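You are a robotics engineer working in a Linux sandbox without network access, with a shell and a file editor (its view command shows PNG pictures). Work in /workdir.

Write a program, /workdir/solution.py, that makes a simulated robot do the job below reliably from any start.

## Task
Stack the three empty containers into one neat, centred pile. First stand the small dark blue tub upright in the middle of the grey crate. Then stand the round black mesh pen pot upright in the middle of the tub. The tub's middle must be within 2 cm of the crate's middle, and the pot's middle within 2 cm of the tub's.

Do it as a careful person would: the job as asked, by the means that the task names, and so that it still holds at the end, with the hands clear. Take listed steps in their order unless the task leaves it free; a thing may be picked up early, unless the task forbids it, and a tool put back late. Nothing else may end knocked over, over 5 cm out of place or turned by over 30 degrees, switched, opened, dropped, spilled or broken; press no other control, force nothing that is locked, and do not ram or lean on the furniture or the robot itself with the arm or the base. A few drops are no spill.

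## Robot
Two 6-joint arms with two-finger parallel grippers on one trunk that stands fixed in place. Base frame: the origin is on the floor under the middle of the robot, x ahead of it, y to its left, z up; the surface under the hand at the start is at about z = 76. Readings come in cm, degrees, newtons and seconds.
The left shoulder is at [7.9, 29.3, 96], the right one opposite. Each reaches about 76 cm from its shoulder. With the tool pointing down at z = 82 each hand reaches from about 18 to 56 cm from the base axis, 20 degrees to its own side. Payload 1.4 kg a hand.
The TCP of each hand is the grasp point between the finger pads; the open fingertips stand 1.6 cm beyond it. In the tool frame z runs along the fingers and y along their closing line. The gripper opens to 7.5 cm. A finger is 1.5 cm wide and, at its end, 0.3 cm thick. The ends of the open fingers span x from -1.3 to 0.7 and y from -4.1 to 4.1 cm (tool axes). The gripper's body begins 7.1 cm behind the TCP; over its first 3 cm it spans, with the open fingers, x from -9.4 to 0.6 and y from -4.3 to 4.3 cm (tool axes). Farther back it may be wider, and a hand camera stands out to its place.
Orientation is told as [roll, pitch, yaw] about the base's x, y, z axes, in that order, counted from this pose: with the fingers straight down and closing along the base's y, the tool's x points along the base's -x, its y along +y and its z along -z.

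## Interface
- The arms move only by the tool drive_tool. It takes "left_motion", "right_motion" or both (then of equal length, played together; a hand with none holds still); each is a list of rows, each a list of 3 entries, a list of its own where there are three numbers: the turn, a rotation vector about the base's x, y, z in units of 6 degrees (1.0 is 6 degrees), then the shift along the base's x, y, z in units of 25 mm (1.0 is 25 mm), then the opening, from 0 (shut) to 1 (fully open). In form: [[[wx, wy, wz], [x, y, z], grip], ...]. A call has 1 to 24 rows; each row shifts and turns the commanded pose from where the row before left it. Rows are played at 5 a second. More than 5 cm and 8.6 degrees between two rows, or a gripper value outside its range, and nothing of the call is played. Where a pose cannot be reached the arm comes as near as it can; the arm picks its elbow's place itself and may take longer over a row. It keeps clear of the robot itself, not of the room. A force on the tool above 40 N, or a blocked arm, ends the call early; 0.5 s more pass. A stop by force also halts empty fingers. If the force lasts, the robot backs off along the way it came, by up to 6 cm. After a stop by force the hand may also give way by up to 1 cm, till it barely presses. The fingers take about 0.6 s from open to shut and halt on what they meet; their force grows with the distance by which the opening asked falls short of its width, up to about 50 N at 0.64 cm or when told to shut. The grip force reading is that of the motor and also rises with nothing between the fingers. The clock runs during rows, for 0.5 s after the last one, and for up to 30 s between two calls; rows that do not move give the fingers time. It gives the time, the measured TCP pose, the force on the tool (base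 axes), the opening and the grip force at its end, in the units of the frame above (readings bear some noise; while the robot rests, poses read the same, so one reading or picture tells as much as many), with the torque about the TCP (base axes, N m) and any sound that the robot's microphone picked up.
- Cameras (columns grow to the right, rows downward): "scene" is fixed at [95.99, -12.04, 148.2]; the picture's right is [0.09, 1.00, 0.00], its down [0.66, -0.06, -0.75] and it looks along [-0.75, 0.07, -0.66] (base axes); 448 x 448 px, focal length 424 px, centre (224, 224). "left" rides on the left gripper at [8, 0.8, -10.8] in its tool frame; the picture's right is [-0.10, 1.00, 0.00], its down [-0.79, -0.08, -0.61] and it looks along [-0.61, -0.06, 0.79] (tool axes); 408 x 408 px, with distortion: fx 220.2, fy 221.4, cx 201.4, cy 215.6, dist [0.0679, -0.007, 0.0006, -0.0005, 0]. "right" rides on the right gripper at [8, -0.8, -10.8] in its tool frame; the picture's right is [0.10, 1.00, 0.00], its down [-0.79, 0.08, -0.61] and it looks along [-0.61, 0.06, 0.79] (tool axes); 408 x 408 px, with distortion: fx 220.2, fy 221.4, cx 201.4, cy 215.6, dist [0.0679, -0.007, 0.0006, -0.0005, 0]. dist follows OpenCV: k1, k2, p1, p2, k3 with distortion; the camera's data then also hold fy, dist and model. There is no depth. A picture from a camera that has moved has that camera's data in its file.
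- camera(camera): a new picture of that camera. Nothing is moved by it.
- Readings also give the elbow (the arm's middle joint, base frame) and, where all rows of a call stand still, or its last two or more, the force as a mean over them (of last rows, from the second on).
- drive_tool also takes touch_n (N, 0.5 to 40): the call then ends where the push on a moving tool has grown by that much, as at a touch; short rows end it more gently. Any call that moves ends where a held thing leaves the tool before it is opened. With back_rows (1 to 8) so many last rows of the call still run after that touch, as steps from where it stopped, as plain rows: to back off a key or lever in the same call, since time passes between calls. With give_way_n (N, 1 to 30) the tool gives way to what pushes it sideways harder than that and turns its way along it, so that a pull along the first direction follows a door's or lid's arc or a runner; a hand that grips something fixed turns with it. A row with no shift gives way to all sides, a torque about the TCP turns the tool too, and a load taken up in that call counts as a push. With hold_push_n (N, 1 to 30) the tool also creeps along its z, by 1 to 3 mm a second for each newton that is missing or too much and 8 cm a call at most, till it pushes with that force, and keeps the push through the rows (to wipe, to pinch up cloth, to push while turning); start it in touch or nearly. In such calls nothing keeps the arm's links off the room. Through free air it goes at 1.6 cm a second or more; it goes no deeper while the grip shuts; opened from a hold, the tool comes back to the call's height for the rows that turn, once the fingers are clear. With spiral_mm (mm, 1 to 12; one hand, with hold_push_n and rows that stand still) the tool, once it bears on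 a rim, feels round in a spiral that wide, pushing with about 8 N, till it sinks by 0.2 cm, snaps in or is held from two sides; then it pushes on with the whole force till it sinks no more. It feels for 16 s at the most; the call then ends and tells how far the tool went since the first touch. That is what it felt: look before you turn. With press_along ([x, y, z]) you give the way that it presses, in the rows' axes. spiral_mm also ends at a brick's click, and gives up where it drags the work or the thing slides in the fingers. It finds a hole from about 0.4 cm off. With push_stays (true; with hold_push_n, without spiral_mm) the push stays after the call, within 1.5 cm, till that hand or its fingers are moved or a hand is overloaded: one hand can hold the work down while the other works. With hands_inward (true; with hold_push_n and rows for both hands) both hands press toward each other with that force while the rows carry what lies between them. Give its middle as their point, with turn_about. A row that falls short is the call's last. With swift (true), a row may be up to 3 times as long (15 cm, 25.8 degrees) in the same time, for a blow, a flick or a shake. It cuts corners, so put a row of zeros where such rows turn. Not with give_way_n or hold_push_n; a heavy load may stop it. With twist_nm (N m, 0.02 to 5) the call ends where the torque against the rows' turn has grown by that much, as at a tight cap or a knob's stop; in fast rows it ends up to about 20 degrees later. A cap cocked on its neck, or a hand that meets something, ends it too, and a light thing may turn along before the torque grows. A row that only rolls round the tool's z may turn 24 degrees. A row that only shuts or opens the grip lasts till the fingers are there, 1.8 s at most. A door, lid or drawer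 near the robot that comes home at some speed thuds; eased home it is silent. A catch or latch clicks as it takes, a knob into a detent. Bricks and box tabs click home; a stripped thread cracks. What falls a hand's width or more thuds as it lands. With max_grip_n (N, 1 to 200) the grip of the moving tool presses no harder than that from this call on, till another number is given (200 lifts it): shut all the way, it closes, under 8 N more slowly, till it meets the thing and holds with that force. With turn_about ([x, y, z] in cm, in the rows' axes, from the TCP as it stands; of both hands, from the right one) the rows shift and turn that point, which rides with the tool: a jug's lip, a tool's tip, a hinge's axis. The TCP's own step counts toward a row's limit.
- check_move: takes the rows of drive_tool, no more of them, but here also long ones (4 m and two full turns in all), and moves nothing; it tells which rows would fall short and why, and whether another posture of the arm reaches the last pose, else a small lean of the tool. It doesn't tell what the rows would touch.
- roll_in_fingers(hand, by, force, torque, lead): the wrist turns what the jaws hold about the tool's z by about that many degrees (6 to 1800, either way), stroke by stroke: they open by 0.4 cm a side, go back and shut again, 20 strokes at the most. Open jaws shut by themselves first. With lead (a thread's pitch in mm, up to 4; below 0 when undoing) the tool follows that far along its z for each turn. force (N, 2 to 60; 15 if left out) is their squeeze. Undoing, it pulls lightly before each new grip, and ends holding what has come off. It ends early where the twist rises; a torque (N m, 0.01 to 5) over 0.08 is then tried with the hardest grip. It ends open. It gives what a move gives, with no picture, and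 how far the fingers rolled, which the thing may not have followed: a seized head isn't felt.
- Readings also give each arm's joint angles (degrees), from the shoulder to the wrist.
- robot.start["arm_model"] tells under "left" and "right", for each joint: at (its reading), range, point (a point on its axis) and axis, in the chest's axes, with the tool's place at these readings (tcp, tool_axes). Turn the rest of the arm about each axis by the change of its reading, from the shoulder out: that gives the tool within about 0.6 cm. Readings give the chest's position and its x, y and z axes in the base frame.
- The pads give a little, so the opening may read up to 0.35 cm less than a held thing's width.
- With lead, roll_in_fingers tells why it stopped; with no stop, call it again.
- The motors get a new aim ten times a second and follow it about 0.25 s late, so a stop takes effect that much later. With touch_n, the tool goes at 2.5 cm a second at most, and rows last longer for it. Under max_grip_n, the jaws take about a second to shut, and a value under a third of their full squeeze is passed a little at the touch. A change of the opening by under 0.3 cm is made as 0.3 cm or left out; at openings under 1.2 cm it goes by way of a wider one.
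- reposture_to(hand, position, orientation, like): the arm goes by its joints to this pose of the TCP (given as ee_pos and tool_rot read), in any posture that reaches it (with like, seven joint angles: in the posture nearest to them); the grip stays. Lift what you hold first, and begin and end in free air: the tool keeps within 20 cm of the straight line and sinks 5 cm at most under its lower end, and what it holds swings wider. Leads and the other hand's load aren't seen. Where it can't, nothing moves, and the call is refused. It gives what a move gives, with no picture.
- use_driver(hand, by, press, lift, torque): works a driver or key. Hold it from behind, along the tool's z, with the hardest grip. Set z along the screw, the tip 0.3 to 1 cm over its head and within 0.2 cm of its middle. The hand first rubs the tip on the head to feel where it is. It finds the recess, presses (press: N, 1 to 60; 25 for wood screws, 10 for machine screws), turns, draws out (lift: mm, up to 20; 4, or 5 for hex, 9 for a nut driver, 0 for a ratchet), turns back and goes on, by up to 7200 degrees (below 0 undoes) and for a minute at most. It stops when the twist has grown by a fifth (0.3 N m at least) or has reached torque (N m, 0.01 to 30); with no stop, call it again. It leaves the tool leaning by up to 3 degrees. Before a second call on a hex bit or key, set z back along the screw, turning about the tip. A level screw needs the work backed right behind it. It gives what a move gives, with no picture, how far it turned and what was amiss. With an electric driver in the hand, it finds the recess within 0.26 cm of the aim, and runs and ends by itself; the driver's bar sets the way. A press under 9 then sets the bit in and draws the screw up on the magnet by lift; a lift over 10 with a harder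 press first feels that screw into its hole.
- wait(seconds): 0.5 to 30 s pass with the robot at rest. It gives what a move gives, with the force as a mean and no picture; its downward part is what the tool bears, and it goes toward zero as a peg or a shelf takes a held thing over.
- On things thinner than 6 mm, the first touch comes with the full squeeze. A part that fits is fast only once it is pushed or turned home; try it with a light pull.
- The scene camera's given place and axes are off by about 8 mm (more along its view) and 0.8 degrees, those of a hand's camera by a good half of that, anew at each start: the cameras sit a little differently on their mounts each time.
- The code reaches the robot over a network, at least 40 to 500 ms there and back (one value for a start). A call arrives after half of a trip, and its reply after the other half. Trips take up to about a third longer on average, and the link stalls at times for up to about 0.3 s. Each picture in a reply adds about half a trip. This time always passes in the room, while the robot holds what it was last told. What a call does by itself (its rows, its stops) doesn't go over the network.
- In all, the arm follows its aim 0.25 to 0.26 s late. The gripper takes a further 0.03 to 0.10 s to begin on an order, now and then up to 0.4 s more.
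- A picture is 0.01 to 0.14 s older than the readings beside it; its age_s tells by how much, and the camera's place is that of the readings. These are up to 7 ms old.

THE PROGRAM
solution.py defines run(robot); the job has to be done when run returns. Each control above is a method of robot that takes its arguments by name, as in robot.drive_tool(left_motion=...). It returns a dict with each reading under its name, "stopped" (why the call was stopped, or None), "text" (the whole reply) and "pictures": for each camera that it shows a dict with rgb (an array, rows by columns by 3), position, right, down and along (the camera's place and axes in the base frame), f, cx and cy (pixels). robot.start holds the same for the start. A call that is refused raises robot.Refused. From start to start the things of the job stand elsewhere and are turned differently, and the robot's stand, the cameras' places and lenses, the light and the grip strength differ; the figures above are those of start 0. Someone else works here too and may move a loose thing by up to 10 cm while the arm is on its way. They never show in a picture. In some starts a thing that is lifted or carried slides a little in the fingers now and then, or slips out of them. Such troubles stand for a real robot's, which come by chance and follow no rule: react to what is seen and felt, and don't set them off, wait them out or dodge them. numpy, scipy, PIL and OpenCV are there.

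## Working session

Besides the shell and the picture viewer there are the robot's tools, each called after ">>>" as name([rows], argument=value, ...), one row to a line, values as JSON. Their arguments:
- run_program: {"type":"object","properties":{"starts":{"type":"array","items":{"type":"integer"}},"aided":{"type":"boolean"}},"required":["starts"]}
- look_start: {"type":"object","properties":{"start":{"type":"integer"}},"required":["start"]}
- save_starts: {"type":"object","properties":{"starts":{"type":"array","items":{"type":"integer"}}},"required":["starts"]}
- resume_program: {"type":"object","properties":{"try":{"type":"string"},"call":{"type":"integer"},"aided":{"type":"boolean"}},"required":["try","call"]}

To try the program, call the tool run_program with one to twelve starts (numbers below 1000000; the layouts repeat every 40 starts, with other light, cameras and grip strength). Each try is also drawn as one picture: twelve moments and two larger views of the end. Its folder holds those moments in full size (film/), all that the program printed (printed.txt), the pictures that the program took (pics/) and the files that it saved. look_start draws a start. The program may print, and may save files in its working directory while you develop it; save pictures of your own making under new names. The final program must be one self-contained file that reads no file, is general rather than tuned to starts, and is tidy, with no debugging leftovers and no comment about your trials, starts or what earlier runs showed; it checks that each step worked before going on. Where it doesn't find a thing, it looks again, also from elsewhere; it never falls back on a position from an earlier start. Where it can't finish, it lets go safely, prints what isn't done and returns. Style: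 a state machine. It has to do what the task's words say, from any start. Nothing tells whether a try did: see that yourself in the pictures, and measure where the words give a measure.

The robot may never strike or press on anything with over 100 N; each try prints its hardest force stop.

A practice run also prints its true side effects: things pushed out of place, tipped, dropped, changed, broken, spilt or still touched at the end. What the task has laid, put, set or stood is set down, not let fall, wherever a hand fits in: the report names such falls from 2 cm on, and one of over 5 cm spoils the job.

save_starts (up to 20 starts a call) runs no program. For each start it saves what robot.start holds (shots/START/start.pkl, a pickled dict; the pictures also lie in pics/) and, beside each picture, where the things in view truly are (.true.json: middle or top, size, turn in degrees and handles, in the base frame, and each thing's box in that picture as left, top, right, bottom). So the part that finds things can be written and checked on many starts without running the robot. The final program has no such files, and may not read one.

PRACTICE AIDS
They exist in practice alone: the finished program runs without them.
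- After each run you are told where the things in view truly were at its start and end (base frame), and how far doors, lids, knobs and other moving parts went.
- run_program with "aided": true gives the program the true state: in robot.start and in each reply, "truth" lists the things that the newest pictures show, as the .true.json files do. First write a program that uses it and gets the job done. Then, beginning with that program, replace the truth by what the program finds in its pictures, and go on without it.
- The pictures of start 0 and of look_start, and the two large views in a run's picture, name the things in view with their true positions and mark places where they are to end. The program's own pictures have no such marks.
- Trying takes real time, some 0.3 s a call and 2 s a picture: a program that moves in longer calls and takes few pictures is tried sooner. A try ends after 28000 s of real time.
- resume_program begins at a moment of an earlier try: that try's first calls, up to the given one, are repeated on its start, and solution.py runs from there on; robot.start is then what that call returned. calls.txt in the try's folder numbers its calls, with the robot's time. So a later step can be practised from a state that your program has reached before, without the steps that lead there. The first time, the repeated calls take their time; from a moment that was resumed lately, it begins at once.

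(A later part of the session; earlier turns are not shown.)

```bash
cd /workdir && cat src/d_see.py src/e_world.py
```

```text
# ------------------------------------------------------------------ seeing

BLURS = 0.7 * 2.0 ** np.arange(4)


class Picture:
    """A camera's picture as three maps (brightness, lack of orange, blueness), each at several blurs."""

    def __init__(self, camera, data):
        self.camera, self.size = camera, np.array(data["rgb"].shape[1::-1])
        axes = Rotation.from_matrix(np.transpose([data["right"], data["down"], data["along"]])).as_matrix()
        self.told = frame(data["position"], axes)
        self.focal = np.array([data["f"], data.get("fy", data["f"])])
        self.centre, self.lens = np.array([data["cx"], data["cy"]]) - 0.5, data.get("dist", np.zeros(5))
        colour = np.vstack([cv2.GaussianBlur(data["rgb"].astype(np.float32), (0, 0), blur) for blur in BLURS]) + 10
        hue = colour[..., 2] - 1.08 * colour[..., 0]
        self.maps = np.dstack([colour.mean(-1), np.minimum(hue, 0), np.maximum(hue, 0)])
        self.covered = np.zeros(data["rgb"].shape[:2], np.uint8)

    def pixels(self, pose, points):
        """Where base points show with the camera at this pose; far outside if they lie behind it."""
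        local = (points - pose[:3, 3]) @ pose[:3, :3]
        x, y = (local[..., i] / np.maximum(local[..., 2], 1e-3) for i in (0, 1))
        k1, k2, p1, p2, k3 = self.lens
        r2 = np.minimum(x * x + y * y, 3)
        gain = 1 + r2 * (k1 + r2 * (k2 + r2 * k3)) + 2 * (p1 * np.clip(y, -2, 2) + p2 * np.clip(x, -2, 2))
        return np.stack([x * gain + p2 * r2, y * gain + p1 * r2], -1) * self.focal + self.centre

    def shows(self, pixels):
        inside = ((pixels > 2) & (pixels < self.size - 3)).all(-1)
        column, row = np.moveaxis(np.clip(pixels, 0, self.size - 1).astype(int), -1, 0)
        return inside & (self.covered[row, column] == 0)

    def sample(self, pixels, spacing):
        """The maps at a grid of pixels, blurred to suit the spacing between them."""
        level = np.clip(np.round(np.log2(np.maximum(spacing, 0.1) / 1.1)), 0, len(BLURS) - 1)
        where = np.clip(pixels, 0, self.size - 1) + level[..., None] * (0, self.size[1])
        return cv2.remap(self.maps, where.astype(np.float32), None, cv2.INTER_LINEAR)

    def cover(self, pose, balls):
        """Marks what a convex part of the robot, given as balls, may hide."""
        balls = balls[(balls[:, :3] - pose[:3, 3]) @ pose[:3, 2] > balls[:, 3] + 1]
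        if len(balls):
            circle = turn("z", np.arange(0, 360, 45))[:, :3, 0] @ pose[:3, :3].T
            points = self.pixels(pose, balls[:, None, :3] + balls[:, None, 3:] * circle).reshape(-1, 2)
            cv2.fillConvexPoly(self.covered, cv2.convexHull(np.clip(points, -3000, 3000).astype(np.int32)), 1)


class Freedom:
    """A way in which some bodies may be off together: shifts and turns about a pivot, and their usual sizes."""

    def __init__(self, bodies, pivot, shift, rotation):
        self.bodies, self.pivot = bodies, pivot
        self.spread = np.r_[np.broadcast_to(shift, 3), np.radians(np.broadcast_to(rotation, 3))]

    def motion(self, amounts):
        step = amounts * self.spread
        return self.pivot @ frame(step[:3], cv2.Rodrigues(step[3:])[0]) @ np.linalg.inv(self.pivot)

    def slopes(self, points, gradients):
        """How a quantity with these gradients at these points changes with the six amounts."""
        axes, levers = self.pivot[:3, :3], points - self.pivot[:3, 3]
        return np.hstack([gradients @ axes, np.cross(levers, gradients) @ axes]) * self.spread


def visible_edges(picture, poses, shape):
    """The shape's edges, in its own frame, that the picture should show."""
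    eye = poses[picture.camera][:3, 3]
    rows = shape.edges(moved(np.linalg.inv(poses[shape]), eye[None])[0])
    points = moved(poses[shape], rows[:, :3])
    shown = picture.shows(picture.pixels(poses[picture.camera], points))
    for other in (CRATE, TUB):
        if other in poses and other is not shape:
            back = np.linalg.inv(poses[other])
            shown[shown] = ~other.hides(moved(back, eye[None])[0], moved(back, points[shown]))
    return rows[shown]


def match_edges(picture, poses, shape, rows, freedoms, doubt):
    """Seeks each edge point across its edge. Gives slopes and misses in units of the search's width, and supports."""
    camera, axes = poses[picture.camera], poses[shape][:3, :3]
    points, outward, tangents = moved(poses[shape], rows[:, :3]), rows[:, 3:6] @ axes.T, rows[:, 6:9] @ axes.T
    at = picture.pixels(camera, points)
    flow = (picture.pixels(camera, points + 0.01 * np.eye(3)[:, None]) - at) / 0.01
    along = np.einsum("knp,nk->np", flow, tangents)
    length = np.linalg.norm(along, axis=1) + 1e-6
    across = along[:, ::-1] * (1, -1) / length[:, None]
    across *= np.sign(np.einsum("knp,nk,np->n", flow, outward, across))[:, None]
    gradients = np.einsum("knp,np->nk", flow, across)
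    slopes = np.hstack([((shape in f.bodies) - (picture.camera in f.bodies)) * f.slopes(points, gradients) for f in freedoms])
    width = np.sqrt(1 + 0.06**2 * (gradients**2).sum(1) + doubt**2 * (slopes**2).sum(1))
    spacing = np.maximum(width / 3, 0.8)
    offsets = np.arange(-10, 11) * spacing[:, None]
    line = at[:, None] + offsets[..., None] * across[:, None]
    reach = along * (np.clip(0.35 * length, 1.5, 6) / length)[:, None]
    profile = sum(picture.sample(line + k * reach[:, None], spacing[:, None]) for k in (-1, -0.5, 0, 0.5, 1)) / 5
    step, look = profile[:, :-2] - profile[:, 2:], rows[:, None, 9:]
    response = np.maximum((step * look[..., [0, 2, 3]]).sum(-1) + abs(step[..., 0]) * look[..., 1], 0)
    before, peak, after = response[:, :-2], response[:, 1:-1], response[:, 2:]
    between = 0.5 * (after - before) / np.maximum(2 * peak - before - after, 1e-6)
    miss = (offsets[:, 2:-2] + np.clip(between, -0.5, 0.5) * spacing[:, None]) / width[:, None]
    strength = peak**2 / (peak**2 + (0.12 * profile[:, 2:-2, 0]) ** 2)
    odds = ((peak >= before) & (peak > after)) * strength * np.exp(-0.5 * miss**2)
    total = odds.sum(1) + 1e-9
    weight = np.sqrt(total / (total + 0.15))
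    return slopes * (weight / width)[:, None], weight * (odds * miss).sum(1) / total, odds.max(1)


class Fit:
    """Poses of cameras and shapes that bring the shapes' edges onto those in the pictures.

    The search across the edges narrows round by round, from a share (doubt) of what the freedoms allow."""

    def __init__(self, pictures, shapes, poses, freedoms, start, doubt):
        amounts = np.ravel([start.get(name, np.zeros(6)) for name in freedoms])
        doubts = [doubt * 0.62**i for i in range(9) if doubt * 0.62**i > 0.03] + [0, 0]
        for index, doubt in enumerate(doubts):
            self.poses, self.amounts = dict(poses), dict(zip(freedoms, amounts.reshape(-1, 6)))
            for name, freedom in freedoms.items():
                motion = freedom.motion(self.amounts[name])
                self.poses.update({body: motion @ self.poses[body] for body in freedom.bodies})
            if index % 3 == 0:
                self.rows = {(picture, shape): visible_edges(picture, self.poses, shape) for picture in pictures for shape in shapes}
            stiffness, pull, self.support = np.eye(len(amounts)), -amounts, {}
            for (picture, shape), rows in self.rows.items():
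                if len(rows):
                    slopes, misses, support = match_edges(picture, self.poses, shape, rows, freedoms.values(), doubt)
                    stiffness += 0.25 * slopes.T @ slopes
                    pull += 0.25 * slopes.T @ misses
                    self.support[picture, shape] = support
            amounts = amounts + np.linalg.solve(stiffness, pull)
        self.score = sum((support - 0.3).sum() for support in self.support.values()) - 0.5 * amounts @ amounts

    def shows(self, shape):
        """Whether some picture has enough of the shape in view and confirms enough of its edges."""
        return any(other is shape and len(support) >= 25 and support.mean() > shape.least_support
                   for (_, other), support in self.support.items())


def throws(name, count):
    """Scattered amounts for a freedom, to start fits from."""
    return [{name: amounts} for amounts in np.random.default_rng(0).normal(size=(count, 6))]


def best_fit(pictures, shapes, poses, freedoms, start, changes):
    """The best of several fits: from the given start, then from the best so far with each of the changes in turn."""
    def fit(amounts, doubt):
        return Fit(pictures, shapes, poses, freedoms, amounts, doubt)

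    best = max(fit(start, 0.9), fit(start, 0.2), key=lambda found: found.score)
    for change in changes:
        best = max(best, fit({**best.amounts, **change}, 0.6), key=lambda found: found.score)
    return fit(best.amounts, 0.1)


def likely_places(picture, camera, thing, centre, span):
    """Places within span of the centre, and level with it, where the standing thing suits the picture best."""
    z, cell = centre[2], 0.25 if thing is POT else 0.5
    radius = int(np.hypot(*thing.half) / cell) + 2
    ticks = np.arange(-int(span / cell) - radius, int(span / cell) + radius + 1) * cell
    grid = np.dstack(np.meshgrid(centre[0] + ticks, centre[1] + ticks))
    scores = np.zeros((len(thing.yaws),) + grid.shape[:2], np.float32)
    for ring in thing.rings:
        pixels = picture.pixels(camera, np.dstack([grid, np.full(grid.shape[:2], z + ring[0, 2])]))
        spacing = np.linalg.norm(np.gradient(pixels, axis=0), axis=-1)
        maps = picture.sample(pixels, 0.7 * spacing)
        slope = np.array(np.gradient(maps @ ring[0, [9, 11, 12]])) / maps[..., 0] * picture.shows(pixels)
        slope = (slope / np.sqrt((slope**2).sum(0) + 0.08**2)).astype(np.float32)
        for score, yaw in zip(scores, thing.yaws):
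            flat = turn("z", yaw)[:2, :2].T
            column, row = np.round(ring[:, :2] @ flat / cell).astype(int).T + radius
            for part, normals in zip(slope[::-1], (ring[:, 3:5] @ flat).T):
                kernel = np.zeros((2 * radius + 1,) * 2, np.float32)
                np.add.at(kernel, (row, column), -normals)
                score += cv2.filter2D(part, -1, kernel, borderType=cv2.BORDER_CONSTANT)
    apart = np.linalg.norm(grid - centre[:2], axis=-1)
    top, places = np.where(apart <= span, scores.max(0), -np.inf), []
    for _ in range(5 if thing is CRATE else 3):
        peak = np.unravel_index(top.argmax(), top.shape)
        if top[peak] > 0:
            places.append(standing(*grid[peak], z, thing.yaws[scores[:, peak[0], peak[1]].argmax()]))
            top[np.linalg.norm(grid - grid[peak], axis=-1) < 2] = -np.inf
    return places


# Ways in which a held thing may have moved in the fingers, in units of their usual sizes.
SLIDES_AND_SWINGS = [(3, 0), (1, -2), (1, 2), (1, -4), (1, 4), (1, -6), (1, 6), (0, 0)]


class World:
    """What is believed about the arms, the cameras and the containers, and the looking that keeps it true."""

    def __init__(self, robot):
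        self.robot = robot
        self.arms = {side: Arm(robot, side) for side in SIDES}
        self.places = {}  # the poses in which the containers were last seen standing
        self.missing = set(STACK)  # those that are yet to be found, or found again
        self.held = None  # the arm, the container and its pose in the tool frame
        self.scene, self.scene_doubt = Picture("scene", robot.start["pictures"]["scene"]).told, 1.0
        self.pictures, self.fit = [], None  # those of the last look

    def calibrate(self, arm):
        """Finds how the hand's camera sits on its mount, from the open fingers in its first picture and a new one."""
        replies = self.robot.start, self.robot.camera(camera=arm.side)
        pictures = [Picture(arm.side, reply["pictures"][arm.side]) for reply in replies]
        mount = np.linalg.inv(arm.reading(self.robot.start)) @ pictures[0].told
        fingers, freedoms = Fingers(FULL_OPENING), {"mount": Freedom([arm.side], mount, (0.3, 0.3, 0.5), 0.5)}
        fit = best_fit(pictures, [fingers], {arm.side: mount, fingers: np.eye(4)}, freedoms, {}, throws("mount", 8))
        arm.mount = fit.poses[arm.side]

    def camera_pose(self, camera):
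        return self.scene if camera == "scene" else self.arms[camera].pose @ self.arms[camera].mount

    def picture(self, camera):
        """A new picture, with what the robot hides marked in it."""
        picture, pose = Picture(camera, self.robot.camera(camera=camera)["pictures"][camera]), self.camera_pose(camera)
        for side, arm in self.arms.items():
            if side == camera:
                hulls = Fingers(arm.opening).hulls + [np.array([(0.6, y, z, 0.2) for y in (-7, 7) for z in (-6.6, -9)])]
                parts = [placed(arm.pose, hull) for hull in hulls]
                picture.covered[int(0.8 * picture.size[1]):] = 1
            else:
                hand, links = placed(arm.pose, hand_balls(arm.opening) + (0, 0, 0, 0.7)), arm.link_balls(arm.pose)
                elbow, wrist = links[7:9] + (0, 0, 0, 2), np.vstack([links[-1], hand[-8]])
                parts = [hand[:-6], hand[-6:], links[:8], elbow, links[8:], wrist]
            for part in parts:
                picture.cover(pose, part)
        return picture

    def floor_under(self, thing, point):
        """The height at which a container would stand at that point."""
        levels = [place[2, 3] + other.floor for other, place in self.places.items()
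                  if other.half[0] > thing.half[0] and other.surrounds(place, point)]
        return max(levels, default=TABLE_Z)

    def solve(self, pictures, places, loose=(), start=None, shapes=None, tries=0):
        """Fits cameras and containers to the pictures. The loose containers may be well off the given places."""
        poses, freedoms = dict(places), {}
        for thing, place in places.items():
            size = 4 if thing in loose else 1
            freedoms[thing] = Freedom([thing], place, (0.25 * size, 0.25 * size, 0), (0, 0, 0.7 * size * (thing is not POT)))
        riders = {picture.camera: [picture.camera] for picture in pictures}
        poses.update({camera: self.camera_pose(camera) for camera in riders})
        if self.held:
            arm, thing, hold = self.held
            poses[thing] = arm.pose @ hold
            freedoms["hold"] = Freedom([thing], arm.pose, (0.6, 0.2, 0.6), (1.5, 6, 1.5))
            riders.setdefault(arm.side, []).append(thing)
        for name, bodies in riders.items():
            if name == "scene":
                shift = self.scene_doubt * np.array([0.6, 0.6, 1.2])
                freedoms[name] = Freedom(bodies, self.scene, shift, 0.6 * self.scene_doubt)
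            else:
                arm = self.arms[name]
                doubt = min(0.35 + arm.travel / 25, 1)
                poses[name + " tool"] = arm.pose
                freedoms[name] = Freedom(bodies + [name + " tool"], arm.pose, 0.6 * doubt, 3 if arm.travel == np.inf else 2 * doubt)
        shapes = shapes or [thing for thing in (CRATE, TUB, POT) if thing in poses]
        changes = [change for side in SIDES if side in freedoms for change in throws(side, tries)]
        if self.held and tries:
            changes += [{"hold": (0, 0, slide, 0, swing, 0)} for slide, swing in SLIDES_AND_SWINGS]
        return best_fit(pictures, shapes, poses, freedoms, start or {}, changes)

    def candidates(self, pictures, cameras, thing):
        """Places where the thing may stand: its last one, others near it and, if it is missing, anywhere."""
        found = [self.places[thing]] if thing in self.places else []
        areas = [(place[:3, 3], 14) for place in found]
        if thing in self.missing:
            areas.append((np.array([48, 0, TABLE_Z]), 65))
            areas += [(self.places[base][:3, 3] + (0, 0, base.floor), base.half[0])
                      for base in STACK[:STACK.index(thing)] if base in self.places]
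        for picture, (centre, span) in itertools.product(pictures, areas):
            for place in likely_places(picture, cameras[picture.camera], thing, centre, span):
                supported = abs(self.floor_under(thing, place[:3, 3]) - centre[2]) < 0.1
                if supported and not any(thing.same_place(place, other) for other in found):
                    flipped = found and place[:3, 0] @ found[0][:3, 0] < 0
                    found.append(place @ turn("z", 180) if flipped else place)
        return found

    def look(self, arms, seek=()):
        """Brings the beliefs up to date from new pictures of the scene camera and these arms' cameras.

        It searches afresh for the things in seek, and tells whether it found them all."""
        pictures = [self.picture(camera) for camera in ["scene"] + [arm.side for arm in arms]]
        places = {thing: place for thing, place in self.places.items() if thing not in {*seek, *self.missing}}
        fit = self.solve(pictures, places, tries=6)
        for thing in sorted(seek, key=STACK.index):
            trials = [self.solve(pictures, {**places, thing: place}, [thing], fit.amounts, [thing])
                      for place in self.candidates(pictures, fit.poses, thing)]
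            if thing in self.places:
                trials[0].score += 5
            best = max(trials, key=lambda trial: trial.score, default=None)
            if best and best.shows(thing):
                places[thing] = self.places[thing] = best.poses[thing]
                fit = self.solve(pictures, places, seek, {**best.amounts, thing: np.zeros(6)}, tries=4)
        self.fit, self.pictures = fit, pictures
        self.places.update({thing: fit.poses[thing] for thing in places})
        self.scene, self.scene_doubt = fit.poses["scene"], 0.15
        for arm in arms:
            arm.believe(fit.poses[arm.side + " tool"])
        if self.held:
            arm, thing, _ = self.held
            self.held = arm, thing, np.linalg.inv(arm.pose) @ fit.poses[thing]
        self.missing = {*seek, *self.missing} - set(places)
        return not self.missing & set(seek)

    def obstacles(self, arm, leave_out=None, other_parked=False):
        """A function that tells how far points are from all that this arm must not touch."""
        other = next(candidate for candidate in self.arms.values() if candidate is not arm)
        pose = parking(other) if other_parked else other.pose
        balls = np.vstack([other.link_balls(pose)[9::3], placed(pose, np.array([(-2, 0, -5, 8), (0, 0, -14, 10)]))])
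        walls = [(thing, np.linalg.inv(place)) for thing, place in self.places.items() if thing is not leave_out]
        ground = TABLE_Z + CRATE.height if self.missing and not self.held else TABLE_Z - 1.5

        def distances(points):
            stand = np.maximum(points[..., 0] - 13, points[..., 2] - 93)
            room = np.minimum(points[..., 2] - ground, stand)
            for thing, back in walls:
                room = np.minimum(room, thing.distance(moved(back, points)))
            for ball in balls:
                room = np.minimum(room, np.linalg.norm(points - ball[:3], axis=-1) - ball[3])
            return room

        return distances

    def bare_table(self, thing, place):
        """Whether the last pictures show bare wood wherever they show the table under the thing at that place."""
        points = moved(place, np.vstack([thing.ring(0, inset)[0] for inset in (-1, 1)]))
        for picture in self.pictures:
            camera = self.fit.poses[picture.camera]
            pixels = picture.pixels(camera, points)
            shown = picture.shows(pixels)
            for other, other_place in self.places.items():
                back = np.linalg.inv(other_place)
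                shown &= ~other.hides(moved(back, camera[None, :3, 3])[0], moved(back, points))
            if shown.sum() >= 15:
                brightness, paleness, _ = picture.sample(pixels[None, shown], np.ones(1))[0].T
                if np.mean(paleness < -0.15 * brightness) > 0.8:
                    return True
        return False
```

```bash
cd /workdir && cat src/f_job.py; cat dev/t_debug.py; cat dev/st.py
```

```text
# ------------------------------------------------------------------ the job

NEAT = 1.2  # a container farther off its base's middle is set again
GOOD_ENOUGH = 1.6  # the same once it has been set again twice, or is the base for the next
MOST_TROUBLES = 15
MOST_GRIPS = 14
SEARCH_POINTS = [(48, 12), (48, -12), (45, 45), (45, -45), (68, 25), (68, -25), (30, 65), (30, -65)]


class Stacking:
    """The state machine. Each state is a method that returns the next state, or None at the end."""

    def __init__(self, robot):
        self.world = World(robot)
        self.transfer = None  # the move in hand
        self.origin = None  # where the held thing was picked up
        self.homes = {}  # where each container last stood on the table
        self.settings = {TUB: 0, POT: 0}
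        self.troubles = self.troubles_with_load = self.grips = self.plans = self.searches = 0

    def run(self):
        state = self.survey
        while state:
            try:
                state = state()
            except Trouble as trouble:
                print(f"{state.__name__}: {trouble}")
                self.troubles += 1
                state = self.recover if self.troubles <= MOST_TROUBLES else self.give_up

    # ---- helpers

    def path_to(self, arm, goal):
        balls = hand_balls(arm.opening)
        if self.world.held and self.world.held[0] is arm:
            _, thing, hold = self.world.held
            below = thing.balls[thing.balls[:, 2] == 0] - (0, 0, SLIDE_ROOM, 0)
            balls = np.vstack([balls, placed(hold, thing.balls), placed(hold, below)])
        return plan_path(arm, goal, balls, self.world.obstacles(arm))

    def go(self, arm, goal):
        if not arm.is_at(goal, 2):
            arm.follow(self.path_to(arm, goal))

    def park(self, but=None):
        for arm in self.world.arms.values():
            if arm is not but:
                self.go(arm, parking(arm))

    def look_down_at(self, point, arm, seek):
        self.park(but=arm)
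        self.go(arm, lookout(arm, point))
        arm.set_opening(FULL_OPENING)
        self.world.look([arm], seek)

    def look_at_load(self, seek=()):
        arm, thing, _ = self.world.held
        self.world.look([arm], seek)
        if not (arm.pinches_wall() and self.world.fit.shows(thing)):
            raise Trouble(f"the {thing.name} is not in the fingers")
        if self.transfer.base and not self.world.fit.shows(CRATE):
            raise Trouble("the crate is not where it was")

    def offset(self, thing):
        """How far the thing's middle is from the middle of its base; infinite if it does not stand in it."""
        base, places = STACK[STACK.index(thing) - 1], self.world.places
        if not {thing, base} <= set(places) - self.world.missing:
            return np.inf
        x, y, z = places[thing][:3, 3] - places[base][:3, 3]
        return np.hypot(x, y) if abs(z - base.floor) < 0.1 else np.inf

    def next_thing(self):
        for thing in (TUB, POT):
            settled = self.settings[thing] > 2 or (thing is TUB and self.transfer and self.transfer.thing is POT)
            if self.offset(thing) > (GOOD_ENOUGH if settled else NEAT):
                return thing
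        return None

    def plan_stacking(self, thing):
        """The transfer onto its base or, where that leaves only poor grips, first to a spot that gives a good one."""
        world, base = self.world, STACK[STACK.index(thing) - 1]
        yaws = dict.fromkeys(range(0, 360, 15), 0) if thing is POT else {0: 0, 90: 0.4, 180: 0, 270: 0.4}
        spots = [(standing(0, 0, base.floor, yaw), cost) for yaw, cost in yaws.items()]
        best, place = plan_transfer(world, thing, base, spots), world.places[thing]
        if best.merit < 1.7 and place[2, 3] < TABLE_Z + 0.1 and self.grips < MOST_GRIPS // 2:
            to_beat = best.merit + 0.5
            for spot, cost in table_spots(world, thing, place):
                first = plan_transfer(world, thing, None, [(spot, 0)])
                world.places[thing] = spot
                merit = min(first.merit + 0.5, plan_transfer(world, thing, base, spots).merit) - cost
                world.places[thing] = place
                if merit > to_beat:
                    best, to_beat = first, merit
        return best

    def resting_pose(self):
        return self.world.places.get(self.transfer.base, np.eye(4)) @ self.transfer.spot

    def hover_pose(self, height):
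        """The release pose, raised until the held thing's lowest point is that high above its floor."""
        arm, thing, hold = self.world.held
        rest = self.resting_pose()
        pose = release_pose(arm, thing, hold, rest, self.world.obstacles(arm))
        return raised(pose, height + rest[2, 3] - moved(pose @ hold, thing.balls[:, :3])[:, 2].min())

    def rise_clear(self, arm, thing):
        """Draws the open fingers straight up until they are above the thing's rim."""
        rim = self.world.places[thing][2, 3] + thing.height
        above = raised(arm.pose, max(rim + 4.8 - arm.pose[2, 3], 0))
        for _ in range(3):
            if arm.pose[2, 3] < above[2, 3] - 1:
                arm.nudge(above)

    def let_go(self, floor):
        """Opens the fingers and takes the thing to stand on that floor, right under where it was held."""
        arm, thing, hold = self.world.held
        place = arm.pose @ hold
        self.world.held, self.world.places[thing] = None, standing(*place[:2, 3], floor, yaw_of(place))
        arm.set_opening(LET_GO)
        self.rise_clear(arm, thing)

    def unload(self):
        """Lowers what is still held straight down until it meets something, and lets go. It must then be found again."""
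        arm, thing, hold = self.world.held
        place = arm.pose @ hold
        floor = self.world.floor_under(thing, place[:3, 3])
        if arm.pinches_wall():
            with contextlib.suppress(Trouble):
                arm.nudge(raised(arm.pose, floor - place[2, 3] - 0.5), step=0.5, touch_n=15)
        self.world.missing.add(thing)
        self.let_go(floor)

    def free_hand(self):
        """Gets the working hand off and away from the thing."""
        arm, thing = self.transfer.arm, self.transfer.thing
        if self.world.held:
            self.unload()
        if arm.grip == 0:
            arm.set_opening(LET_GO)
        self.rise_clear(arm, thing)

    # ---- states

    def survey(self):
        """Raises both hands out of the way, learns how their cameras sit and finds the containers."""
        self.park()
        for arm in self.world.arms.values():
            arm.set_opening(FULL_OPENING)
            self.world.calibrate(arm)
        self.world.look(self.world.arms.values(), STACK)
        return self.decide

    def search(self):
        """Looks for the missing containers from another place."""
        if self.searches == len(SEARCH_POINTS):
            return self.give_up
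        point = np.array(SEARCH_POINTS[self.searches])
        self.searches += 1
        self.look_down_at(point, self.world.arms["left" if point[1] > 0 else "right"], self.world.missing)
        return self.decide

    def decide(self):
        """Picks the next thing to move, the place for it, the arm and the grip."""
        world, places = self.world, self.world.places
        if world.missing:
            return self.search
        self.searches, self.plans = 0, self.plans + 1
        self.homes.update({thing: place for thing, place in places.items() if place[2, 3] < TABLE_Z + 0.1})
        thing = self.next_thing()
        if thing is None:
            return self.finish
        if self.grips >= MOST_GRIPS or self.plans > 3 * MOST_GRIPS:
            return self.give_up
        if thing is TUB and places[POT][2, 3] > TABLE_Z + 0.1:
            transfer = plan_transfer(world, POT, None, table_spots(world, POT, self.homes[POT]) if POT in self.homes else [])
        else:
            transfer = self.plan_stacking(thing)
        if transfer is None or transfer.margin < 0.3:
            raise Trouble("no grip is within reach for the next move")
        self.transfer = transfer
        return self.approach

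    def approach(self):
        """Brings the open fingers over the wall, and starts over if the thing is no longer where it was."""
        world, arm, thing, grip = self.world, self.transfer.arm, self.transfer.thing, self.transfer.grip
        planned = world.places[thing]
        self.park(but=arm)
        arm.set_opening(STRADDLE)
        self.go(arm, planned @ before_rim(thing, grip, 5.3))
        for _ in range(4):
            before = world.places[thing]
            if not (world.look([arm], [thing]) and thing.same_place(planned, world.places[thing], 1.5)):
                return self.decide
            above = world.places[thing] @ before_rim(thing, grip, 3.5)
            if thing.same_place(before, world.places[thing], 0.6) and arm.is_at(above, 0.7):
                return self.grasp
            arm.settle(above)
        raise Trouble(f"the hand does not come to rest over the {thing.name}")

    def grasp(self):
        """Goes down astride the wall and pinches it."""
        world, arm, thing, grip = self.world, self.transfer.arm, self.transfer.thing, self.transfer.grip
        self.grips += 1
        planned = world.places[thing]
        arm.nudge(planned @ grip, touch_n=min(15 + 3 * self.troubles, 30))
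        if not (world.look([arm], [thing]) and thing.same_place(planned, world.places[thing])):
            raise Trouble(f"the {thing.name} is not between the fingers")
        arm.settle(world.places[thing] @ grip, 0.35)
        arm.set_opening(0)
        if not arm.pinches_wall():
            raise Trouble(f"the fingers missed the {thing.name}")
        world.held = arm, thing, np.linalg.inv(grip)
        self.origin, self.troubles_with_load = world.places.pop(thing), 0
        return self.lift

    def lift(self):
        """Lifts the thing a little and sees how it sits in the fingers; after a trouble, also where the others are."""
        self.transfer.arm.nudge(raised(self.transfer.arm.pose, 3.5))
        self.look_at_load(STACK[:STACK.index(self.transfer.thing)] if self.troubles_with_load else ())
        if self.world.missing or self.troubles_with_load > 2 or (self.transfer.base is TUB and self.offset(TUB) > GOOD_ENOUGH):
            self.transfer = self.transfer._replace(base=None, spot=self.origin)
        return self.carry

    def carry(self):
        """Carries the thing to just above the rim that it goes down into, looks, and goes on to near the floor."""
        world, base = self.world, self.transfer.base
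        arm, thing, hold = world.held
        path = self.path_to(arm, self.hover_pose(3))
        if base:
            planned = world.places[base]
            lowest = moved(path @ hold, thing.balls[:, :3])[..., 2].min(-1)
            high = np.nonzero(lowest > planned[2, 3] + base.height + 2.5)[0]
            if len(high):
                arm.follow(path[:high[-1] + 1], step=3)
                self.look_at_load([base])
                if world.missing or not base.same_place(planned, world.places[base]):
                    raise Trouble(f"the {base.name} is not where it was")
                path = self.path_to(arm, self.hover_pose(3))
        arm.follow(path, step=2)
        self.look_at_load()
        return self.align

    def align(self):
        """Centres the thing just above its floor, by what the cameras show."""
        arm = self.transfer.arm
        for _ in range(3):
            arm.settle(self.hover_pose(1.3), 0.25)
            self.look_at_load()
            if arm.is_at(self.hover_pose(1.3), 0.5):
                return self.set_down
        if not arm.is_at(self.hover_pose(1.3), 1.5):
            raise Trouble("the hand does not come to rest over the place")
        return self.set_down

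    def set_down(self):
        """Lowers the thing onto its floor, pressing no more than the joints' lag calls for, and lets go."""
        arm, thing, hold = self.world.held
        rest = self.resting_pose()
        level = (rest @ np.linalg.inv(hold))[2, 3]
        allowed = arm.pose[2, 3] - level + 1.0
        while arm.pose[2, 3] > level + 0.1 and allowed > 0.1:
            drop = min(arm.pose[2, 3] - level + 0.1, allowed)
            arm.nudge(raised(arm.pose, -drop), step=0.5)
            allowed -= drop
        self.settings[thing] += self.transfer.base is not None
        self.let_go(rest[2, 3])
        return self.inspect

    def inspect(self):
        """Looks from above at where the thing has come to stand."""
        arm, thing = self.transfer.arm, self.transfer.thing
        if self.transfer.base:
            self.look_down_at(self.world.places[CRATE][:3, 3], arm, STACK[:STACK.index(thing) + 1])
        else:
            self.world.look([arm], [thing])
        return self.decide

    def finish(self):
        """Takes the hands away and checks the pile once more."""
        self.park()
        self.world.look(self.world.arms.values(), STACK)
        if self.next_thing():
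            return self.decide
        print(f"Done: the tub is {self.offset(TUB):.1f} cm off the crate's middle, the pot {self.offset(POT):.1f} cm off the tub's.")
        return None

    def recover(self):
        """Goes on with what is still held; else draws back and looks where things are."""
        if self.transfer is None:
            return self.survey
        arm, thing = self.transfer.arm, self.transfer.thing
        self.troubles_with_load += 1
        if self.world.held and arm.pinches_wall() and self.troubles_with_load <= 4:
            return self.lift
        self.free_hand()
        self.look_down_at(self.world.places[thing][:3, 3], arm, STACK[:STACK.index(thing) + 1])
        return self.decide

    def give_up(self):
        """Lets go safely, takes the hands away and tells what is left undone."""
        for step in [self.free_hand] * bool(self.transfer) + [self.park]:
            with contextlib.suppress(Trouble):
                step()
        for base, thing in zip(STACK, STACK[1:]):
            if self.offset(thing) > GOOD_ENOUGH:
                print(f"Not done: the {thing.name} is not seen standing in the middle of the {base.name}.")
        return None


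def run(robot):
    Stacking(robot).run()


# ---- development harness: logs what the program above does
import pickle, time, builtins, traceback
_OUT = None
def print(*a):
    builtins.print(*a, file=_OUT, flush=True)
    if not str(a[0]).startswith(' '): builtins.print(*a)
_NM = {'hand-out crate': CRATE, 'small plastic tub': TUB, 'pen pot': POT}
def tilt_of(pose): return np.degrees(np.arccos(np.clip(pose[..., 2, 2], -1, 1)))
def _r(v): return np.round(v, 1).tolist()
class _Rec:
    def __init__(s, r): s.r = r; s.start = r.start; s.log = [('start', {}, r.start)]; s.Refused = r.Refused; s.truth = {}; s.tag = ''; s.t = 0
    def __getattr__(s, n):
        def f(**k):
            o = getattr(s.r, n)(**k); s.log.append((n, dict(k, tag=s.tag), o)); s.t = o.get('t', s.t)
            if n == 'camera': s.truth.update({_NM[t['name']]: t for t in o.get('truth', []) if 'centre' in t and t['name'] in _NM})
            if n == 'drive_tool':
                sd = 'left' if 'left_motion' in k else 'right'
                print(f"    #{len(s.log)-1} {sd[0]} n{len(k[sd+'_motion'])} {_r(o[sd+'_ee_pos'])} {_r(o[sd+'_tool_rot'])} F{_r(o[sd+'_contact_force'])} w{o[sd+'_width']} t{o['t']}", o['stopped'] or '', *[f'{q}: {o[q]}' for q in o if 'reach' in q or 'sound' in q])
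            return o
        return f
def _draw(rgb, pic, fit):
    im = cv2.resize((255*(rgb/255.)**.6).astype('u1'), None, fx=1.5, fy=1.5, interpolation=cv2.INTER_CUBIC)
    for (p, sh), rows in fit.rows.items():
        if p is pic and len(rows):
            for a, b in zip(pic.pixels(fit.poses[pic.camera], moved(fit.poses[sh], rows[:, :3])), fit.support[pic, sh]):
                cv2.circle(im, tuple(np.clip((a+.5)*6-2, -9999, 9999).astype(int).tolist()), 5, (0, 255, 0) if b > .5 else (255, 255, 0) if b > .25 else (255, 0, 0), -1, cv2.LINE_AA, 2)
    return im[..., ::-1]
_run = run
def run(robot):
    global _OUT, plan_path
    _OUT = open('dbg.txt', 'w'); R = _Rec(robot); n = [0]; T0 = time.process_time()
    look = World.look
    def look2(w, arms, seek=()):
        arms = list(arms); cams = ['scene'] + [a.side for a in arms]
        R.truth = {}; t0 = time.process_time(); ok = look(w, arms, seek); missed = w.missing; f = w.fit; n[0] += 1
        e = {t: f.poses[t][:3, 3] + f.poses[t][:3, 2] * t.height / 2 for t in STACK if t in f.poses}
        s = ' '.join(f"{t.name[0]}{_r(v)}" + (f"e{_r(v-R.truth[t]['centre'])}" if t in R.truth else '') + (f"tilt{tilt_of(f.poses[t]):.0f}/{R.truth.get(t,{}).get('tilt')}" if w.held and w.held[1] is t else '') for t, v in e.items())
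        a = w.arms[cams[-1]]
        print(f"  look{n[0]} {[t.name[0] for t in seek]} miss{[t.name[0] for t in missed]} {s} h{_r(a.shift)}{_r(Rotation.from_matrix(a.twist).as_rotvec(degrees=True))}",
              ' '.join(f'{p.camera[0]}{sh.name[0]}{v.mean():.2f}/{len(v)}' for (p, sh), v in f.support.items()), f'{time.process_time()-t0:.1f}s',
              f'hold{_r(np.concatenate(gap_between(np.eye(4), w.held[2] @ J[0].transfer.grip)))}' if w.held else '')
        for p, (_, _, o) in zip(w.pictures, R.log[-len(cams):]): cv2.imwrite(f'look{n[0]:02d}_{R.tag}_{p.camera}.jpg', _draw(o['pictures'][p.camera]['rgb'], p, f))
        return ok
    World.look = look2
    pp = plan_path
    def pp2(*a):
        t0 = time.process_time(); p = pp(*a); q = np.vstack([[a[0].pose], p]); m = clearances(q, a[2], a[3]).min(-1); sp = a[0].spare_reach(q); print(f'   path n{len(p)} margin {m[1:].min():.2f} start {m[0]:.1f} mid {m[len(m)//4:-len(m)//4].min():.1f} spare {sp[0]:.1f} {sp[1:].min():.1f} top {q[:,2,3].max():.0f} to {_r(tool_coords(a[1]))} {time.process_time()-t0:.1f}s'); return p
    plan_path = pp2
    J = [None]; saved = {}
    for name in [k for k, v in vars(Stacking).items() if k in 'survey search decide approach grasp lift carry align set_down inspect finish recover give_up'.split()]:
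        def wrap(fn, name=name):
            def g(self):
                J[0] = self; R.tag = name; print(f' == {name} t{R.t} cpu{time.process_time()-T0:.0f}'); nxt = fn(self)
                if name == 'decide' and nxt == self.approach:
                    t = self.transfer; print(f"   plan {t.arm.side} {t.thing.name}->{t.base and t.base.name} merit {t.merit:.2f} margin {t.margin:.2f} grip{_r(t.grip[:3,3])} {_r(tool_coords(self.world.places[t.thing] @ t.grip))} {_r(tool_coords(self.resting_pose() @ t.grip))}")
                return nxt
            g.__name__ = name; return g
        saved[name] = getattr(Stacking, name); setattr(Stacking, name, wrap(saved[name]))
    try: _run(R)
    except Exception: print(traceback.format_exc()); raise
    finally:
        pickle.dump(R.log, open('log.pkl', 'wb')); World.look = look; plan_path = pp
        for k, v in saved.items(): setattr(Stacking, k, v)
import sys,glob,re
for f in sorted(glob.glob(f'/workdir/runs/{sys.argv[1]}_*/dbg.txt')):
    T=open(f).read().split('\n'); out=[]; hold=None
    for l in T:
        m=re.match(r'\s+plan (\w)\w+ (\w+)->(\w+) merit (\S+) margin (\S+) grip(\[.*?\])',l)
        if m: out.append(f'{m[1]}:{m[2][0]}>{m[3][0]} {float(m[5]):.1f}')
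        m=re.search(r'hold\[(.*)\]',l)
        if m: hold=[float(x) for x in m[1].split(',')]
        if '== set_down' in l and hold and (max(abs(hold[0]),abs(hold[2]))>.9 or abs(hold[4])>5): out.append(f'slid({hold[0]},{hold[2]},{hold[4]})')
        if re.match(r'[a-z_]+: ',l) or l.startswith(('Not','Trace')): out.append('!'+l[:75])
        m=re.search(r"miss\[('.*?)\]",l)
        if m: out.append('MISS'+m[1])
    mg=min(float(x) for x in re.findall(r'path n\d+ margin (\S+)','\n'.join(T[4:])))
    print(f.split('/')[-2][9:],f'm{mg:.1f}',' | '.join(out))
```

>>> run_program(starts=[30,114,115,116,117,119,120,121,122,123,124,125], aided=true)

```text
start 30: the program ran to its end; ended at 189 s after 89 calls; force stops 0; side effects: none; picture: runs/013_start30/film.png
truly, at the start (base frame, cm): small plastic tub middle [39.0, 24.0, 80.5], turned 0.0 degrees; crate top [42.0, -7.0, 77.2], turned -90.0 degrees; pen pot middle [33.0, -37.0, 80.9], turned -90.0 degrees; small plastic tub top [39.0, 24.0, 76.3], turned 0.0 degrees; hand-out crate middle [42.0, -7.0, 84.5], turned -90.0 degrees; packing card middle [45.0, -46.0, 76.0], turned -86.0 degrees
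truly, at the end (base frame, cm): small plastic tub middle [41.8, -7.7, 81.7], turned -91.0 degrees; crate top [42.0, -7.0, 77.2], turned -90.0 degrees; pen pot middle [42.1, -7.8, 82.4], turned -90.0 degrees; small plastic tub top [41.8, -7.7, 77.5], turned -91.0 degrees; packing card middle [45.0, -46.0, 76.0], turned -86.0 degrees; hand-out crate middle [42.0, -7.0, 84.5], turned -90.0 degrees; rubber stamp middle [39.0, -65.0, 79.9], turned -80.0 degrees
truly, parts that move: kitchen scale tare button slides from 0 (shut) to 2 (open) mm: -0 at the start, -0 to -0 on the way, -0 at the end
Done: the tub is 0.5 cm off the crate's middle, the pot 0.5 cm off the tub's.

start 114: the program ran to its end; ended at 211 s after 81 calls; force stops 0; side effects: none; picture: runs/013_start114/film.png
truly, at the start (base frame, cm): small plastic tub middle [44.0, 34.0, 80.5], turned 0.0 degrees; crate top [47.0, 3.0, 77.2], turned -90.0 degrees; pen pot middle [38.0, -27.0, 80.9], turned -90.0 degrees; small plastic tub top [44.0, 34.0, 76.3], turned 0.0 degrees; hand-out crate middle [47.0, 3.0, 84.5], turned -90.0 degrees; packing card middle [50.0, -36.0, 76.0], turned -86.0 degrees
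truly, at the end (base frame, cm): small plastic tub middle [47.1, 3.0, 81.7], turned 0.0 degrees; crate top [47.0, 3.0, 77.2], turned -90.0 degrees; pen pot middle [47.5, 3.4, 82.4], turned -94.0 degrees; packing card middle [50.0, -36.0, 76.0], turned -86.0 degrees; rubber stamp middle [44.0, -55.0, 79.9], turned -80.0 degrees; hand-out crate middle [47.0, 3.0, 84.5], turned -90.0 degrees
Done: the tub is 0.1 cm off the crate's middle, the pot 0.9 cm off the tub's.

start 115: the program ran to its end; ended at 188 s after 94 calls; force stops 0; side effects: none; picture: runs/013_start115/film.png
truly, at the start (base frame, cm): small plastic tub middle [39.0, 24.0, 80.5], turned 0.0 degrees; crate top [42.0, -7.0, 77.2], turned -90.0 degrees; pen pot middle [33.0, -37.0, 80.9], turned -90.0 degrees; small plastic tub top [39.0, 24.0, 76.3], turned 0.0 degrees; hand-out crate middle [42.0, -7.0, 84.5], turned -90.0 degrees; packing card middle [45.0, -46.0, 76.0], turned -86.0 degrees
truly, at the end (base frame, cm): small plastic tub middle [41.5, -7.7, 81.7], turned -90.0 degrees; crate top [42.0, -7.0, 77.2], turned -90.0 degrees; pen pot middle [41.5, -7.7, 82.4], turned -91.0 degrees; small plastic tub top [41.5, -7.7, 77.5], turned -90.0 degrees; packing card middle [45.0, -46.0, 76.0], turned -86.0 degrees; hand-out crate middle [42.0, -7.0, 84.5], turned -90.0 degrees; rubber stamp middle [39.0, -65.0, 79.9], turned -80.0 degrees
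truly, parts that move: kitchen scale tare button slides from 0 (shut) to 2 (open) mm: -0 at the start, -0 to -0 on the way, -0 at the end
Done: the tub is 0.8 cm off the crate's middle, the pot 0.1 cm off the tub's.

start 116: the program ran to its end; ended at 171 s after 81 calls; force stops 0; side effects: none; picture: runs/013_start116/film.png
truly, at the start (base frame, cm): small plastic tub middle [44.0, 29.0, 80.5], turned 0.0 degrees; crate top [47.0, -2.0, 77.2], turned -90.0 degrees; pen pot middle [38.0, -32.0, 80.9], turned -90.0 degrees; small plastic tub top [44.0, 29.0, 76.3], turned 0.0 degrees; hand-out crate middle [47.0, -2.0, 84.5], turned -90.0 degrees; wet wipe pack middle [33.4, 78.8, 78.5], turned -40.0 degrees; travel wipe sachet middle [35.3, 83.8, 81.5], turned -78.0 degrees; wet wipe pack middle [50.2, 80.9, 83.6], turned -7.0 degrees
truly, at the end (base frame, cm): small plastic tub middle [47.2, -1.9, 81.7], turned 0.0 degrees; pen pot middle [47.5, -1.7, 82.4], turned -87.0 degrees; packing card middle [50.0, -41.0, 76.0], turned -86.0 degrees; rubber stamp middle [44.0, -60.0, 79.9], turned -80.0 degrees; hand-out crate middle [47.0, -2.0, 84.5], turned -90.0 degrees
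Done: the tub is 0.3 cm off the crate's middle, the pot 0.1 cm off the tub's.

start 117: the program ran to its end; ended at 197 s after 89 calls; force stops 0; side effects: none; picture: runs/013_start117/film.png
truly, at the start (base frame, cm): small plastic tub middle [39.0, 39.0, 80.5], turned 0.0 degrees; crate top [42.0, 8.0, 77.2], turned -90.0 degrees; pen pot middle [33.0, -22.0, 80.9], turned -90.0 degrees; small plastic tub top [39.0, 39.0, 76.3], turned 0.0 degrees; packing card middle [45.0, -31.0, 76.0], turned -86.0 degrees; rubber stamp middle [39.0, -50.0, 79.9], turned -80.0 degrees; ink pad middle [57.0, -49.0, 76.8], turned -95.0 degrees; filled-in packing slip middle [62.5, -32.0, 76.2], its own corners [[59.5, -25.2, 76.0], [58.0, -37.8, 76.0], [65.5, -38.8, 76.0], [67.0, -26.2, 76.0]], 100% lying open; wet wipe pack middle [28.4, 88.8, 78.5], turned -40.0 degrees; hand-out crate middle [42.0, 8.0, 84.5], turned -90.0 degrees
truly, at the end (base frame, cm): small plastic tub middle [41.9, 7.7, 81.7], turned -90.0 degrees; crate top [42.0, 8.0, 77.2], turned -90.0 degrees; pen pot middle [42.5, 8.4, 82.4], turned -99.0 degrees; small plastic tub top [41.9, 7.7, 77.5], turned -90.0 degrees; packing card middle [45.0, -31.0, 76.0], turned -86.0 degrees; rubber stamp middle [39.0, -50.0, 79.9], turned -80.0 degrees; hand-out crate middle [42.0, 8.0, 84.5], turned -90.0 degrees
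truly, parts that move: kitchen scale tare button slides from 0 (shut) to 2 (open) mm: -0 at the start, -0 to -0 on the way, -0 at the end
Done: the tub is 0.4 cm off the crate's middle, the pot 0.8 cm off the tub's.

start 119: the program ran to its end; ended at 184 s after 92 calls; force stops 0; side effects: none; picture: runs/013_start119/film.png
truly, at the start (base frame, cm): small plastic tub middle [44.0, 34.0, 80.5], turned 0.0 degrees; crate top [47.0, 3.0, 77.2], turned -90.0 degrees; pen pot middle [38.0, -27.0, 80.9], turned -90.0 degrees; small plastic tub top [44.0, 34.0, 76.3], turned 0.0 degrees; hand-out crate middle [47.0, 3.0, 84.5], turned -90.0 degrees
truly, at the end (base frame, cm): small plastic tub middle [46.9, 2.7, 81.7], turned -91.0 degrees; pen pot middle [47.2, 3.1, 82.4], turned -74.0 degrees; packing card middle [50.0, -36.0, 76.0], turned -86.0 degrees; rubber stamp middle [44.0, -55.0, 79.9], turned -80.0 degrees; hand-out crate middle [47.0, 3.0, 84.5], turned -90.0 degrees
truly, parts that move: kitchen scale tare button slides from 0 (shut) to 2 (open) mm: -0 at the start, -0 to -0 on the way, -0 at the end
Done: the tub is 0.3 cm off the crate's middle, the pot 0.4 cm off the tub's.

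start 120: the program ran to its end; ended at 173 s after 84 calls; force stops 0; side effects: none; picture: runs/013_start120/film.png
truly, at the start (base frame, cm): small plastic tub middle [39.0, 24.0, 80.5], turned 0.0 degrees; crate top [42.0, -7.0, 77.2], turned -90.0 degrees; pen pot middle [33.0, -37.0, 80.9], turned -90.0 degrees; small plastic tub top [39.0, 24.0, 76.3], turned 0.0 degrees; hand-out crate middle [42.0, -7.0, 84.5], turned -90.0 degrees; packing card middle [45.0, -46.0, 76.0], turned -86.0 degrees
truly, at the end (base frame, cm): small plastic tub middle [42.1, -7.2, 81.7], turned -91.0 degrees; crate top [42.0, -7.0, 77.2], turned -90.0 degrees; pen pot middle [42.3, -7.2, 82.4], turned -91.0 degrees; small plastic tub top [42.1, -7.2, 77.5], turned -91.0 degrees; packing card middle [45.0, -46.0, 76.0], turned -86.0 degrees; hand-out crate middle [42.0, -7.0, 84.5], turned -90.0 degrees; rubber stamp middle [39.0, -65.0, 79.9], turned -80.0 degrees
truly, parts that move: kitchen scale tare button slides from 0 (shut) to 2 (open) mm: -0 at the start, -0 to -0 on the way, -0 at the end
Done: the tub is 0.2 cm off the crate's middle, the pot 0.2 cm off the tub's.

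start 121: the program ran to its end; ended at 173 s after 78 calls; force stops 0; side effects: none; picture: runs/013_start121/film.png
truly, at the start (base frame, cm): small plastic tub middle [39.0, 29.0, 80.5], turned 0.0 degrees; crate top [42.0, -2.0, 77.2], turned -90.0 degrees; pen pot middle [33.0, -32.0, 80.9], turned -90.0 degrees; small plastic tub top [39.0, 29.0, 76.3], turned 0.0 degrees; hand-out crate middle [42.0, -2.0, 84.5], turned -90.0 degrees; wet wipe pack middle [28.4, 78.8, 78.5], turned -40.0 degrees; travel wipe sachet middle [30.3, 83.8, 81.5], turned -78.0 degrees; wet wipe pack middle [45.2, 80.9, 83.6], turned -7.0 degrees; wet wipe pack middle [36.4, 85.9, 78.5], turned -37.0 degrees; wet wipe pack middle [55.8, 76.2, 78.5], turned -4.0 degrees; packing card middle [45.0, -41.0, 76.0], turned -86.0 degrees; wet wipe pack middle [54.2, 86.5, 87.6], turned -88.0 degrees
truly, at the end (base frame, cm): small plastic tub middle [41.9, -2.2, 81.7], turned -90.0 degrees; crate top [42.0, -2.0, 77.2], turned -90.0 degrees; pen pot middle [41.9, -2.3, 82.4], turned -87.0 degrees; small plastic tub top [41.9, -2.2, 77.5], turned -90.0 degrees; packing card middle [45.0, -41.0, 76.0], turned -86.0 degrees; rubber stamp middle [39.0, -60.0, 79.9], turned -80.0 degrees; hand-out crate middle [42.0, -2.0, 84.5], turned -90.0 degrees
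truly, parts that move: kitchen scale tare button slides from 0 (shut) to 2 (open) mm: -0 at the start, -0 to -0 on the way, -0 at the end
Done: the tub is 0.2 cm off the crate's middle, the pot 0.2 cm off the tub's.

start 122: the program ran to its end; ended at 241 s after 114 calls; force stops 0; side effects: none; picture: runs/013_start122/film.png
truly, at the start (base frame, cm): small plastic tub middle [49.0, 29.0, 80.5], turned 0.0 degrees; crate top [52.0, -2.0, 77.2], turned -90.0 degrees; pen pot middle [43.0, -32.0, 80.9], turned -90.0 degrees; small plastic tub top [49.0, 29.0, 76.3], turned 0.0 degrees; wet wipe pack middle [38.4, 78.8, 78.5], turned -40.0 degrees; hand-out crate middle [52.0, -2.0, 84.5], turned -90.0 degrees; travel wipe sachet middle [40.3, 83.8, 81.5], turned -78.0 degrees; wet wipe pack middle [55.2, 80.9, 83.6], turned -7.0 degrees; wet wipe pack middle [46.4, 85.9, 78.5], turned -37.0 degrees; packing card middle [55.0, -41.0, 76.0], turned -86.0 degrees
truly, at the end (base frame, cm): small plastic tub middle [52.2, -1.8, 81.7], turned -90.0 degrees; pen pot middle [52.0, -1.9, 82.4], turned -101.0 degrees; packing card middle [55.0, -41.0, 76.0], turned -86.0 degrees
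truly, parts that move: kitchen scale tare button slides from 0 (shut) to 2 (open) mm: -0 at the start, -0 to -0 on the way, -0 at the end
Done: the tub is 0.3 cm off the crate's middle, the pot 0.1 cm off the tub's.

start 123: the program ran to its end; ended at 207 s after 119 calls; force stops 0; side effects: none; picture: runs/013_start123/film.png
truly, at the start (base frame, cm): small plastic tub middle [44.0, 24.0, 80.5], turned 0.0 degrees; crate top [47.0, -7.0, 77.2], turned -90.0 degrees; pen pot middle [38.0, -37.0, 80.9], turned -90.0 degrees; small plastic tub top [44.0, 24.0, 76.3], turned 0.0 degrees; hand-out crate middle [47.0, -7.0, 84.5], turned -90.0 degrees; packing card middle [50.0, -46.0, 76.0], turned -86.0 degrees
truly, at the end (base frame, cm): small plastic tub middle [47.3, -7.2, 81.7], turned -90.0 degrees; pen pot middle [47.2, -7.3, 82.4], turned -92.0 degrees; hand-out crate middle [47.0, -7.0, 84.5], turned -90.0 degrees; packing card middle [50.0, -46.0, 76.0], turned -86.0 degrees
truly, parts that move: kitchen scale tare button slides from 0 (shut) to 2 (open) mm: -0 at the start, -0 to -0 on the way, -0 at the end
Done: the tub is 0.1 cm off the crate's middle, the pot 0.6 cm off the tub's.

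start 124: the program ran to its end; ended at 187 s after 87 calls; force stops 0; side effects: none; picture: runs/013_start124/film.png
truly, at the start (base frame, cm): small plastic tub middle [44.0, 34.0, 80.5], turned 0.0 degrees; crate top [47.0, 3.0, 77.2], turned -90.0 degrees; pen pot middle [38.0, -27.0, 80.9], turned -90.0 degrees; small plastic tub top [44.0, 34.0, 76.3], turned 0.0 degrees; hand-out crate middle [47.0, 3.0, 84.5], turned -90.0 degrees; packing card middle [50.0, -36.0, 76.0], turned -86.0 degrees
truly, at the end (base frame, cm): small plastic tub middle [46.7, 2.9, 81.7], turned 0.0 degrees; pen pot middle [46.7, 3.0, 82.4], turned -90.0 degrees; packing card middle [50.0, -36.0, 76.0], turned -86.0 degrees; rubber stamp middle [44.0, -55.0, 79.9], turned -80.0 degrees; hand-out crate middle [47.0, 3.0, 84.5], turned -90.0 degrees
Done: the tub is 0.5 cm off the crate's middle, the pot 0.6 cm off the tub's.

start 125: the program ran to its end; ended at 208 s after 112 calls; force stops 0; side effects: none; picture: runs/013_start125/film.png
truly, at the start (base frame, cm): small plastic tub middle [49.0, 24.0, 80.5], turned 0.0 degrees; crate top [52.0, -7.0, 77.2], turned -90.0 degrees; pen pot middle [43.0, -37.0, 80.9], turned -90.0 degrees; small plastic tub top [49.0, 24.0, 76.3], turned 0.0 degrees; hand-out crate middle [52.0, -7.0, 84.5], turned -90.0 degrees; wet wipe pack middle [38.4, 73.8, 78.5], turned -40.0 degrees; travel wipe sachet middle [40.3, 78.8, 81.5], turned -78.0 degrees; wet wipe pack middle [55.2, 75.9, 83.6], turned -7.0 degrees; wet wipe pack middle [46.4, 80.9, 78.5], turned -37.0 degrees; packing card middle [55.0, -46.0, 76.0], turned -86.0 degrees; wet wipe pack middle [65.8, 71.2, 78.5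], turned -4.0 degrees; wet wipe pack middle [64.2, 81.5, 87.6], turned -88.0 degrees; wet wipe pack middle [54.7, 89.8, 83.4], turned -165.0 degrees; wet wipe pack middle [51.4, 90.6, 78.5], turned -33.0 degrees
truly, at the end (base frame, cm): small plastic tub middle [52.3, -7.2, 81.7], turned -91.0 degrees; pen pot middle [52.8, -6.9, 82.4], turned -91.0 degrees; hand-out crate middle [52.0, -7.0, 84.5], turned -90.0 degrees; packing card middle [55.0, -46.0, 76.0], turned -86.0 degrees
truly, parts that move: kitchen scale tare button slides from 0 (shut) to 2 (open) mm: -0 at the start, -0 to -0 on the way, -0 at the end
Done: the tub is 0.2 cm off the crate's middle, the pot 0.5 cm off the tub's.
```

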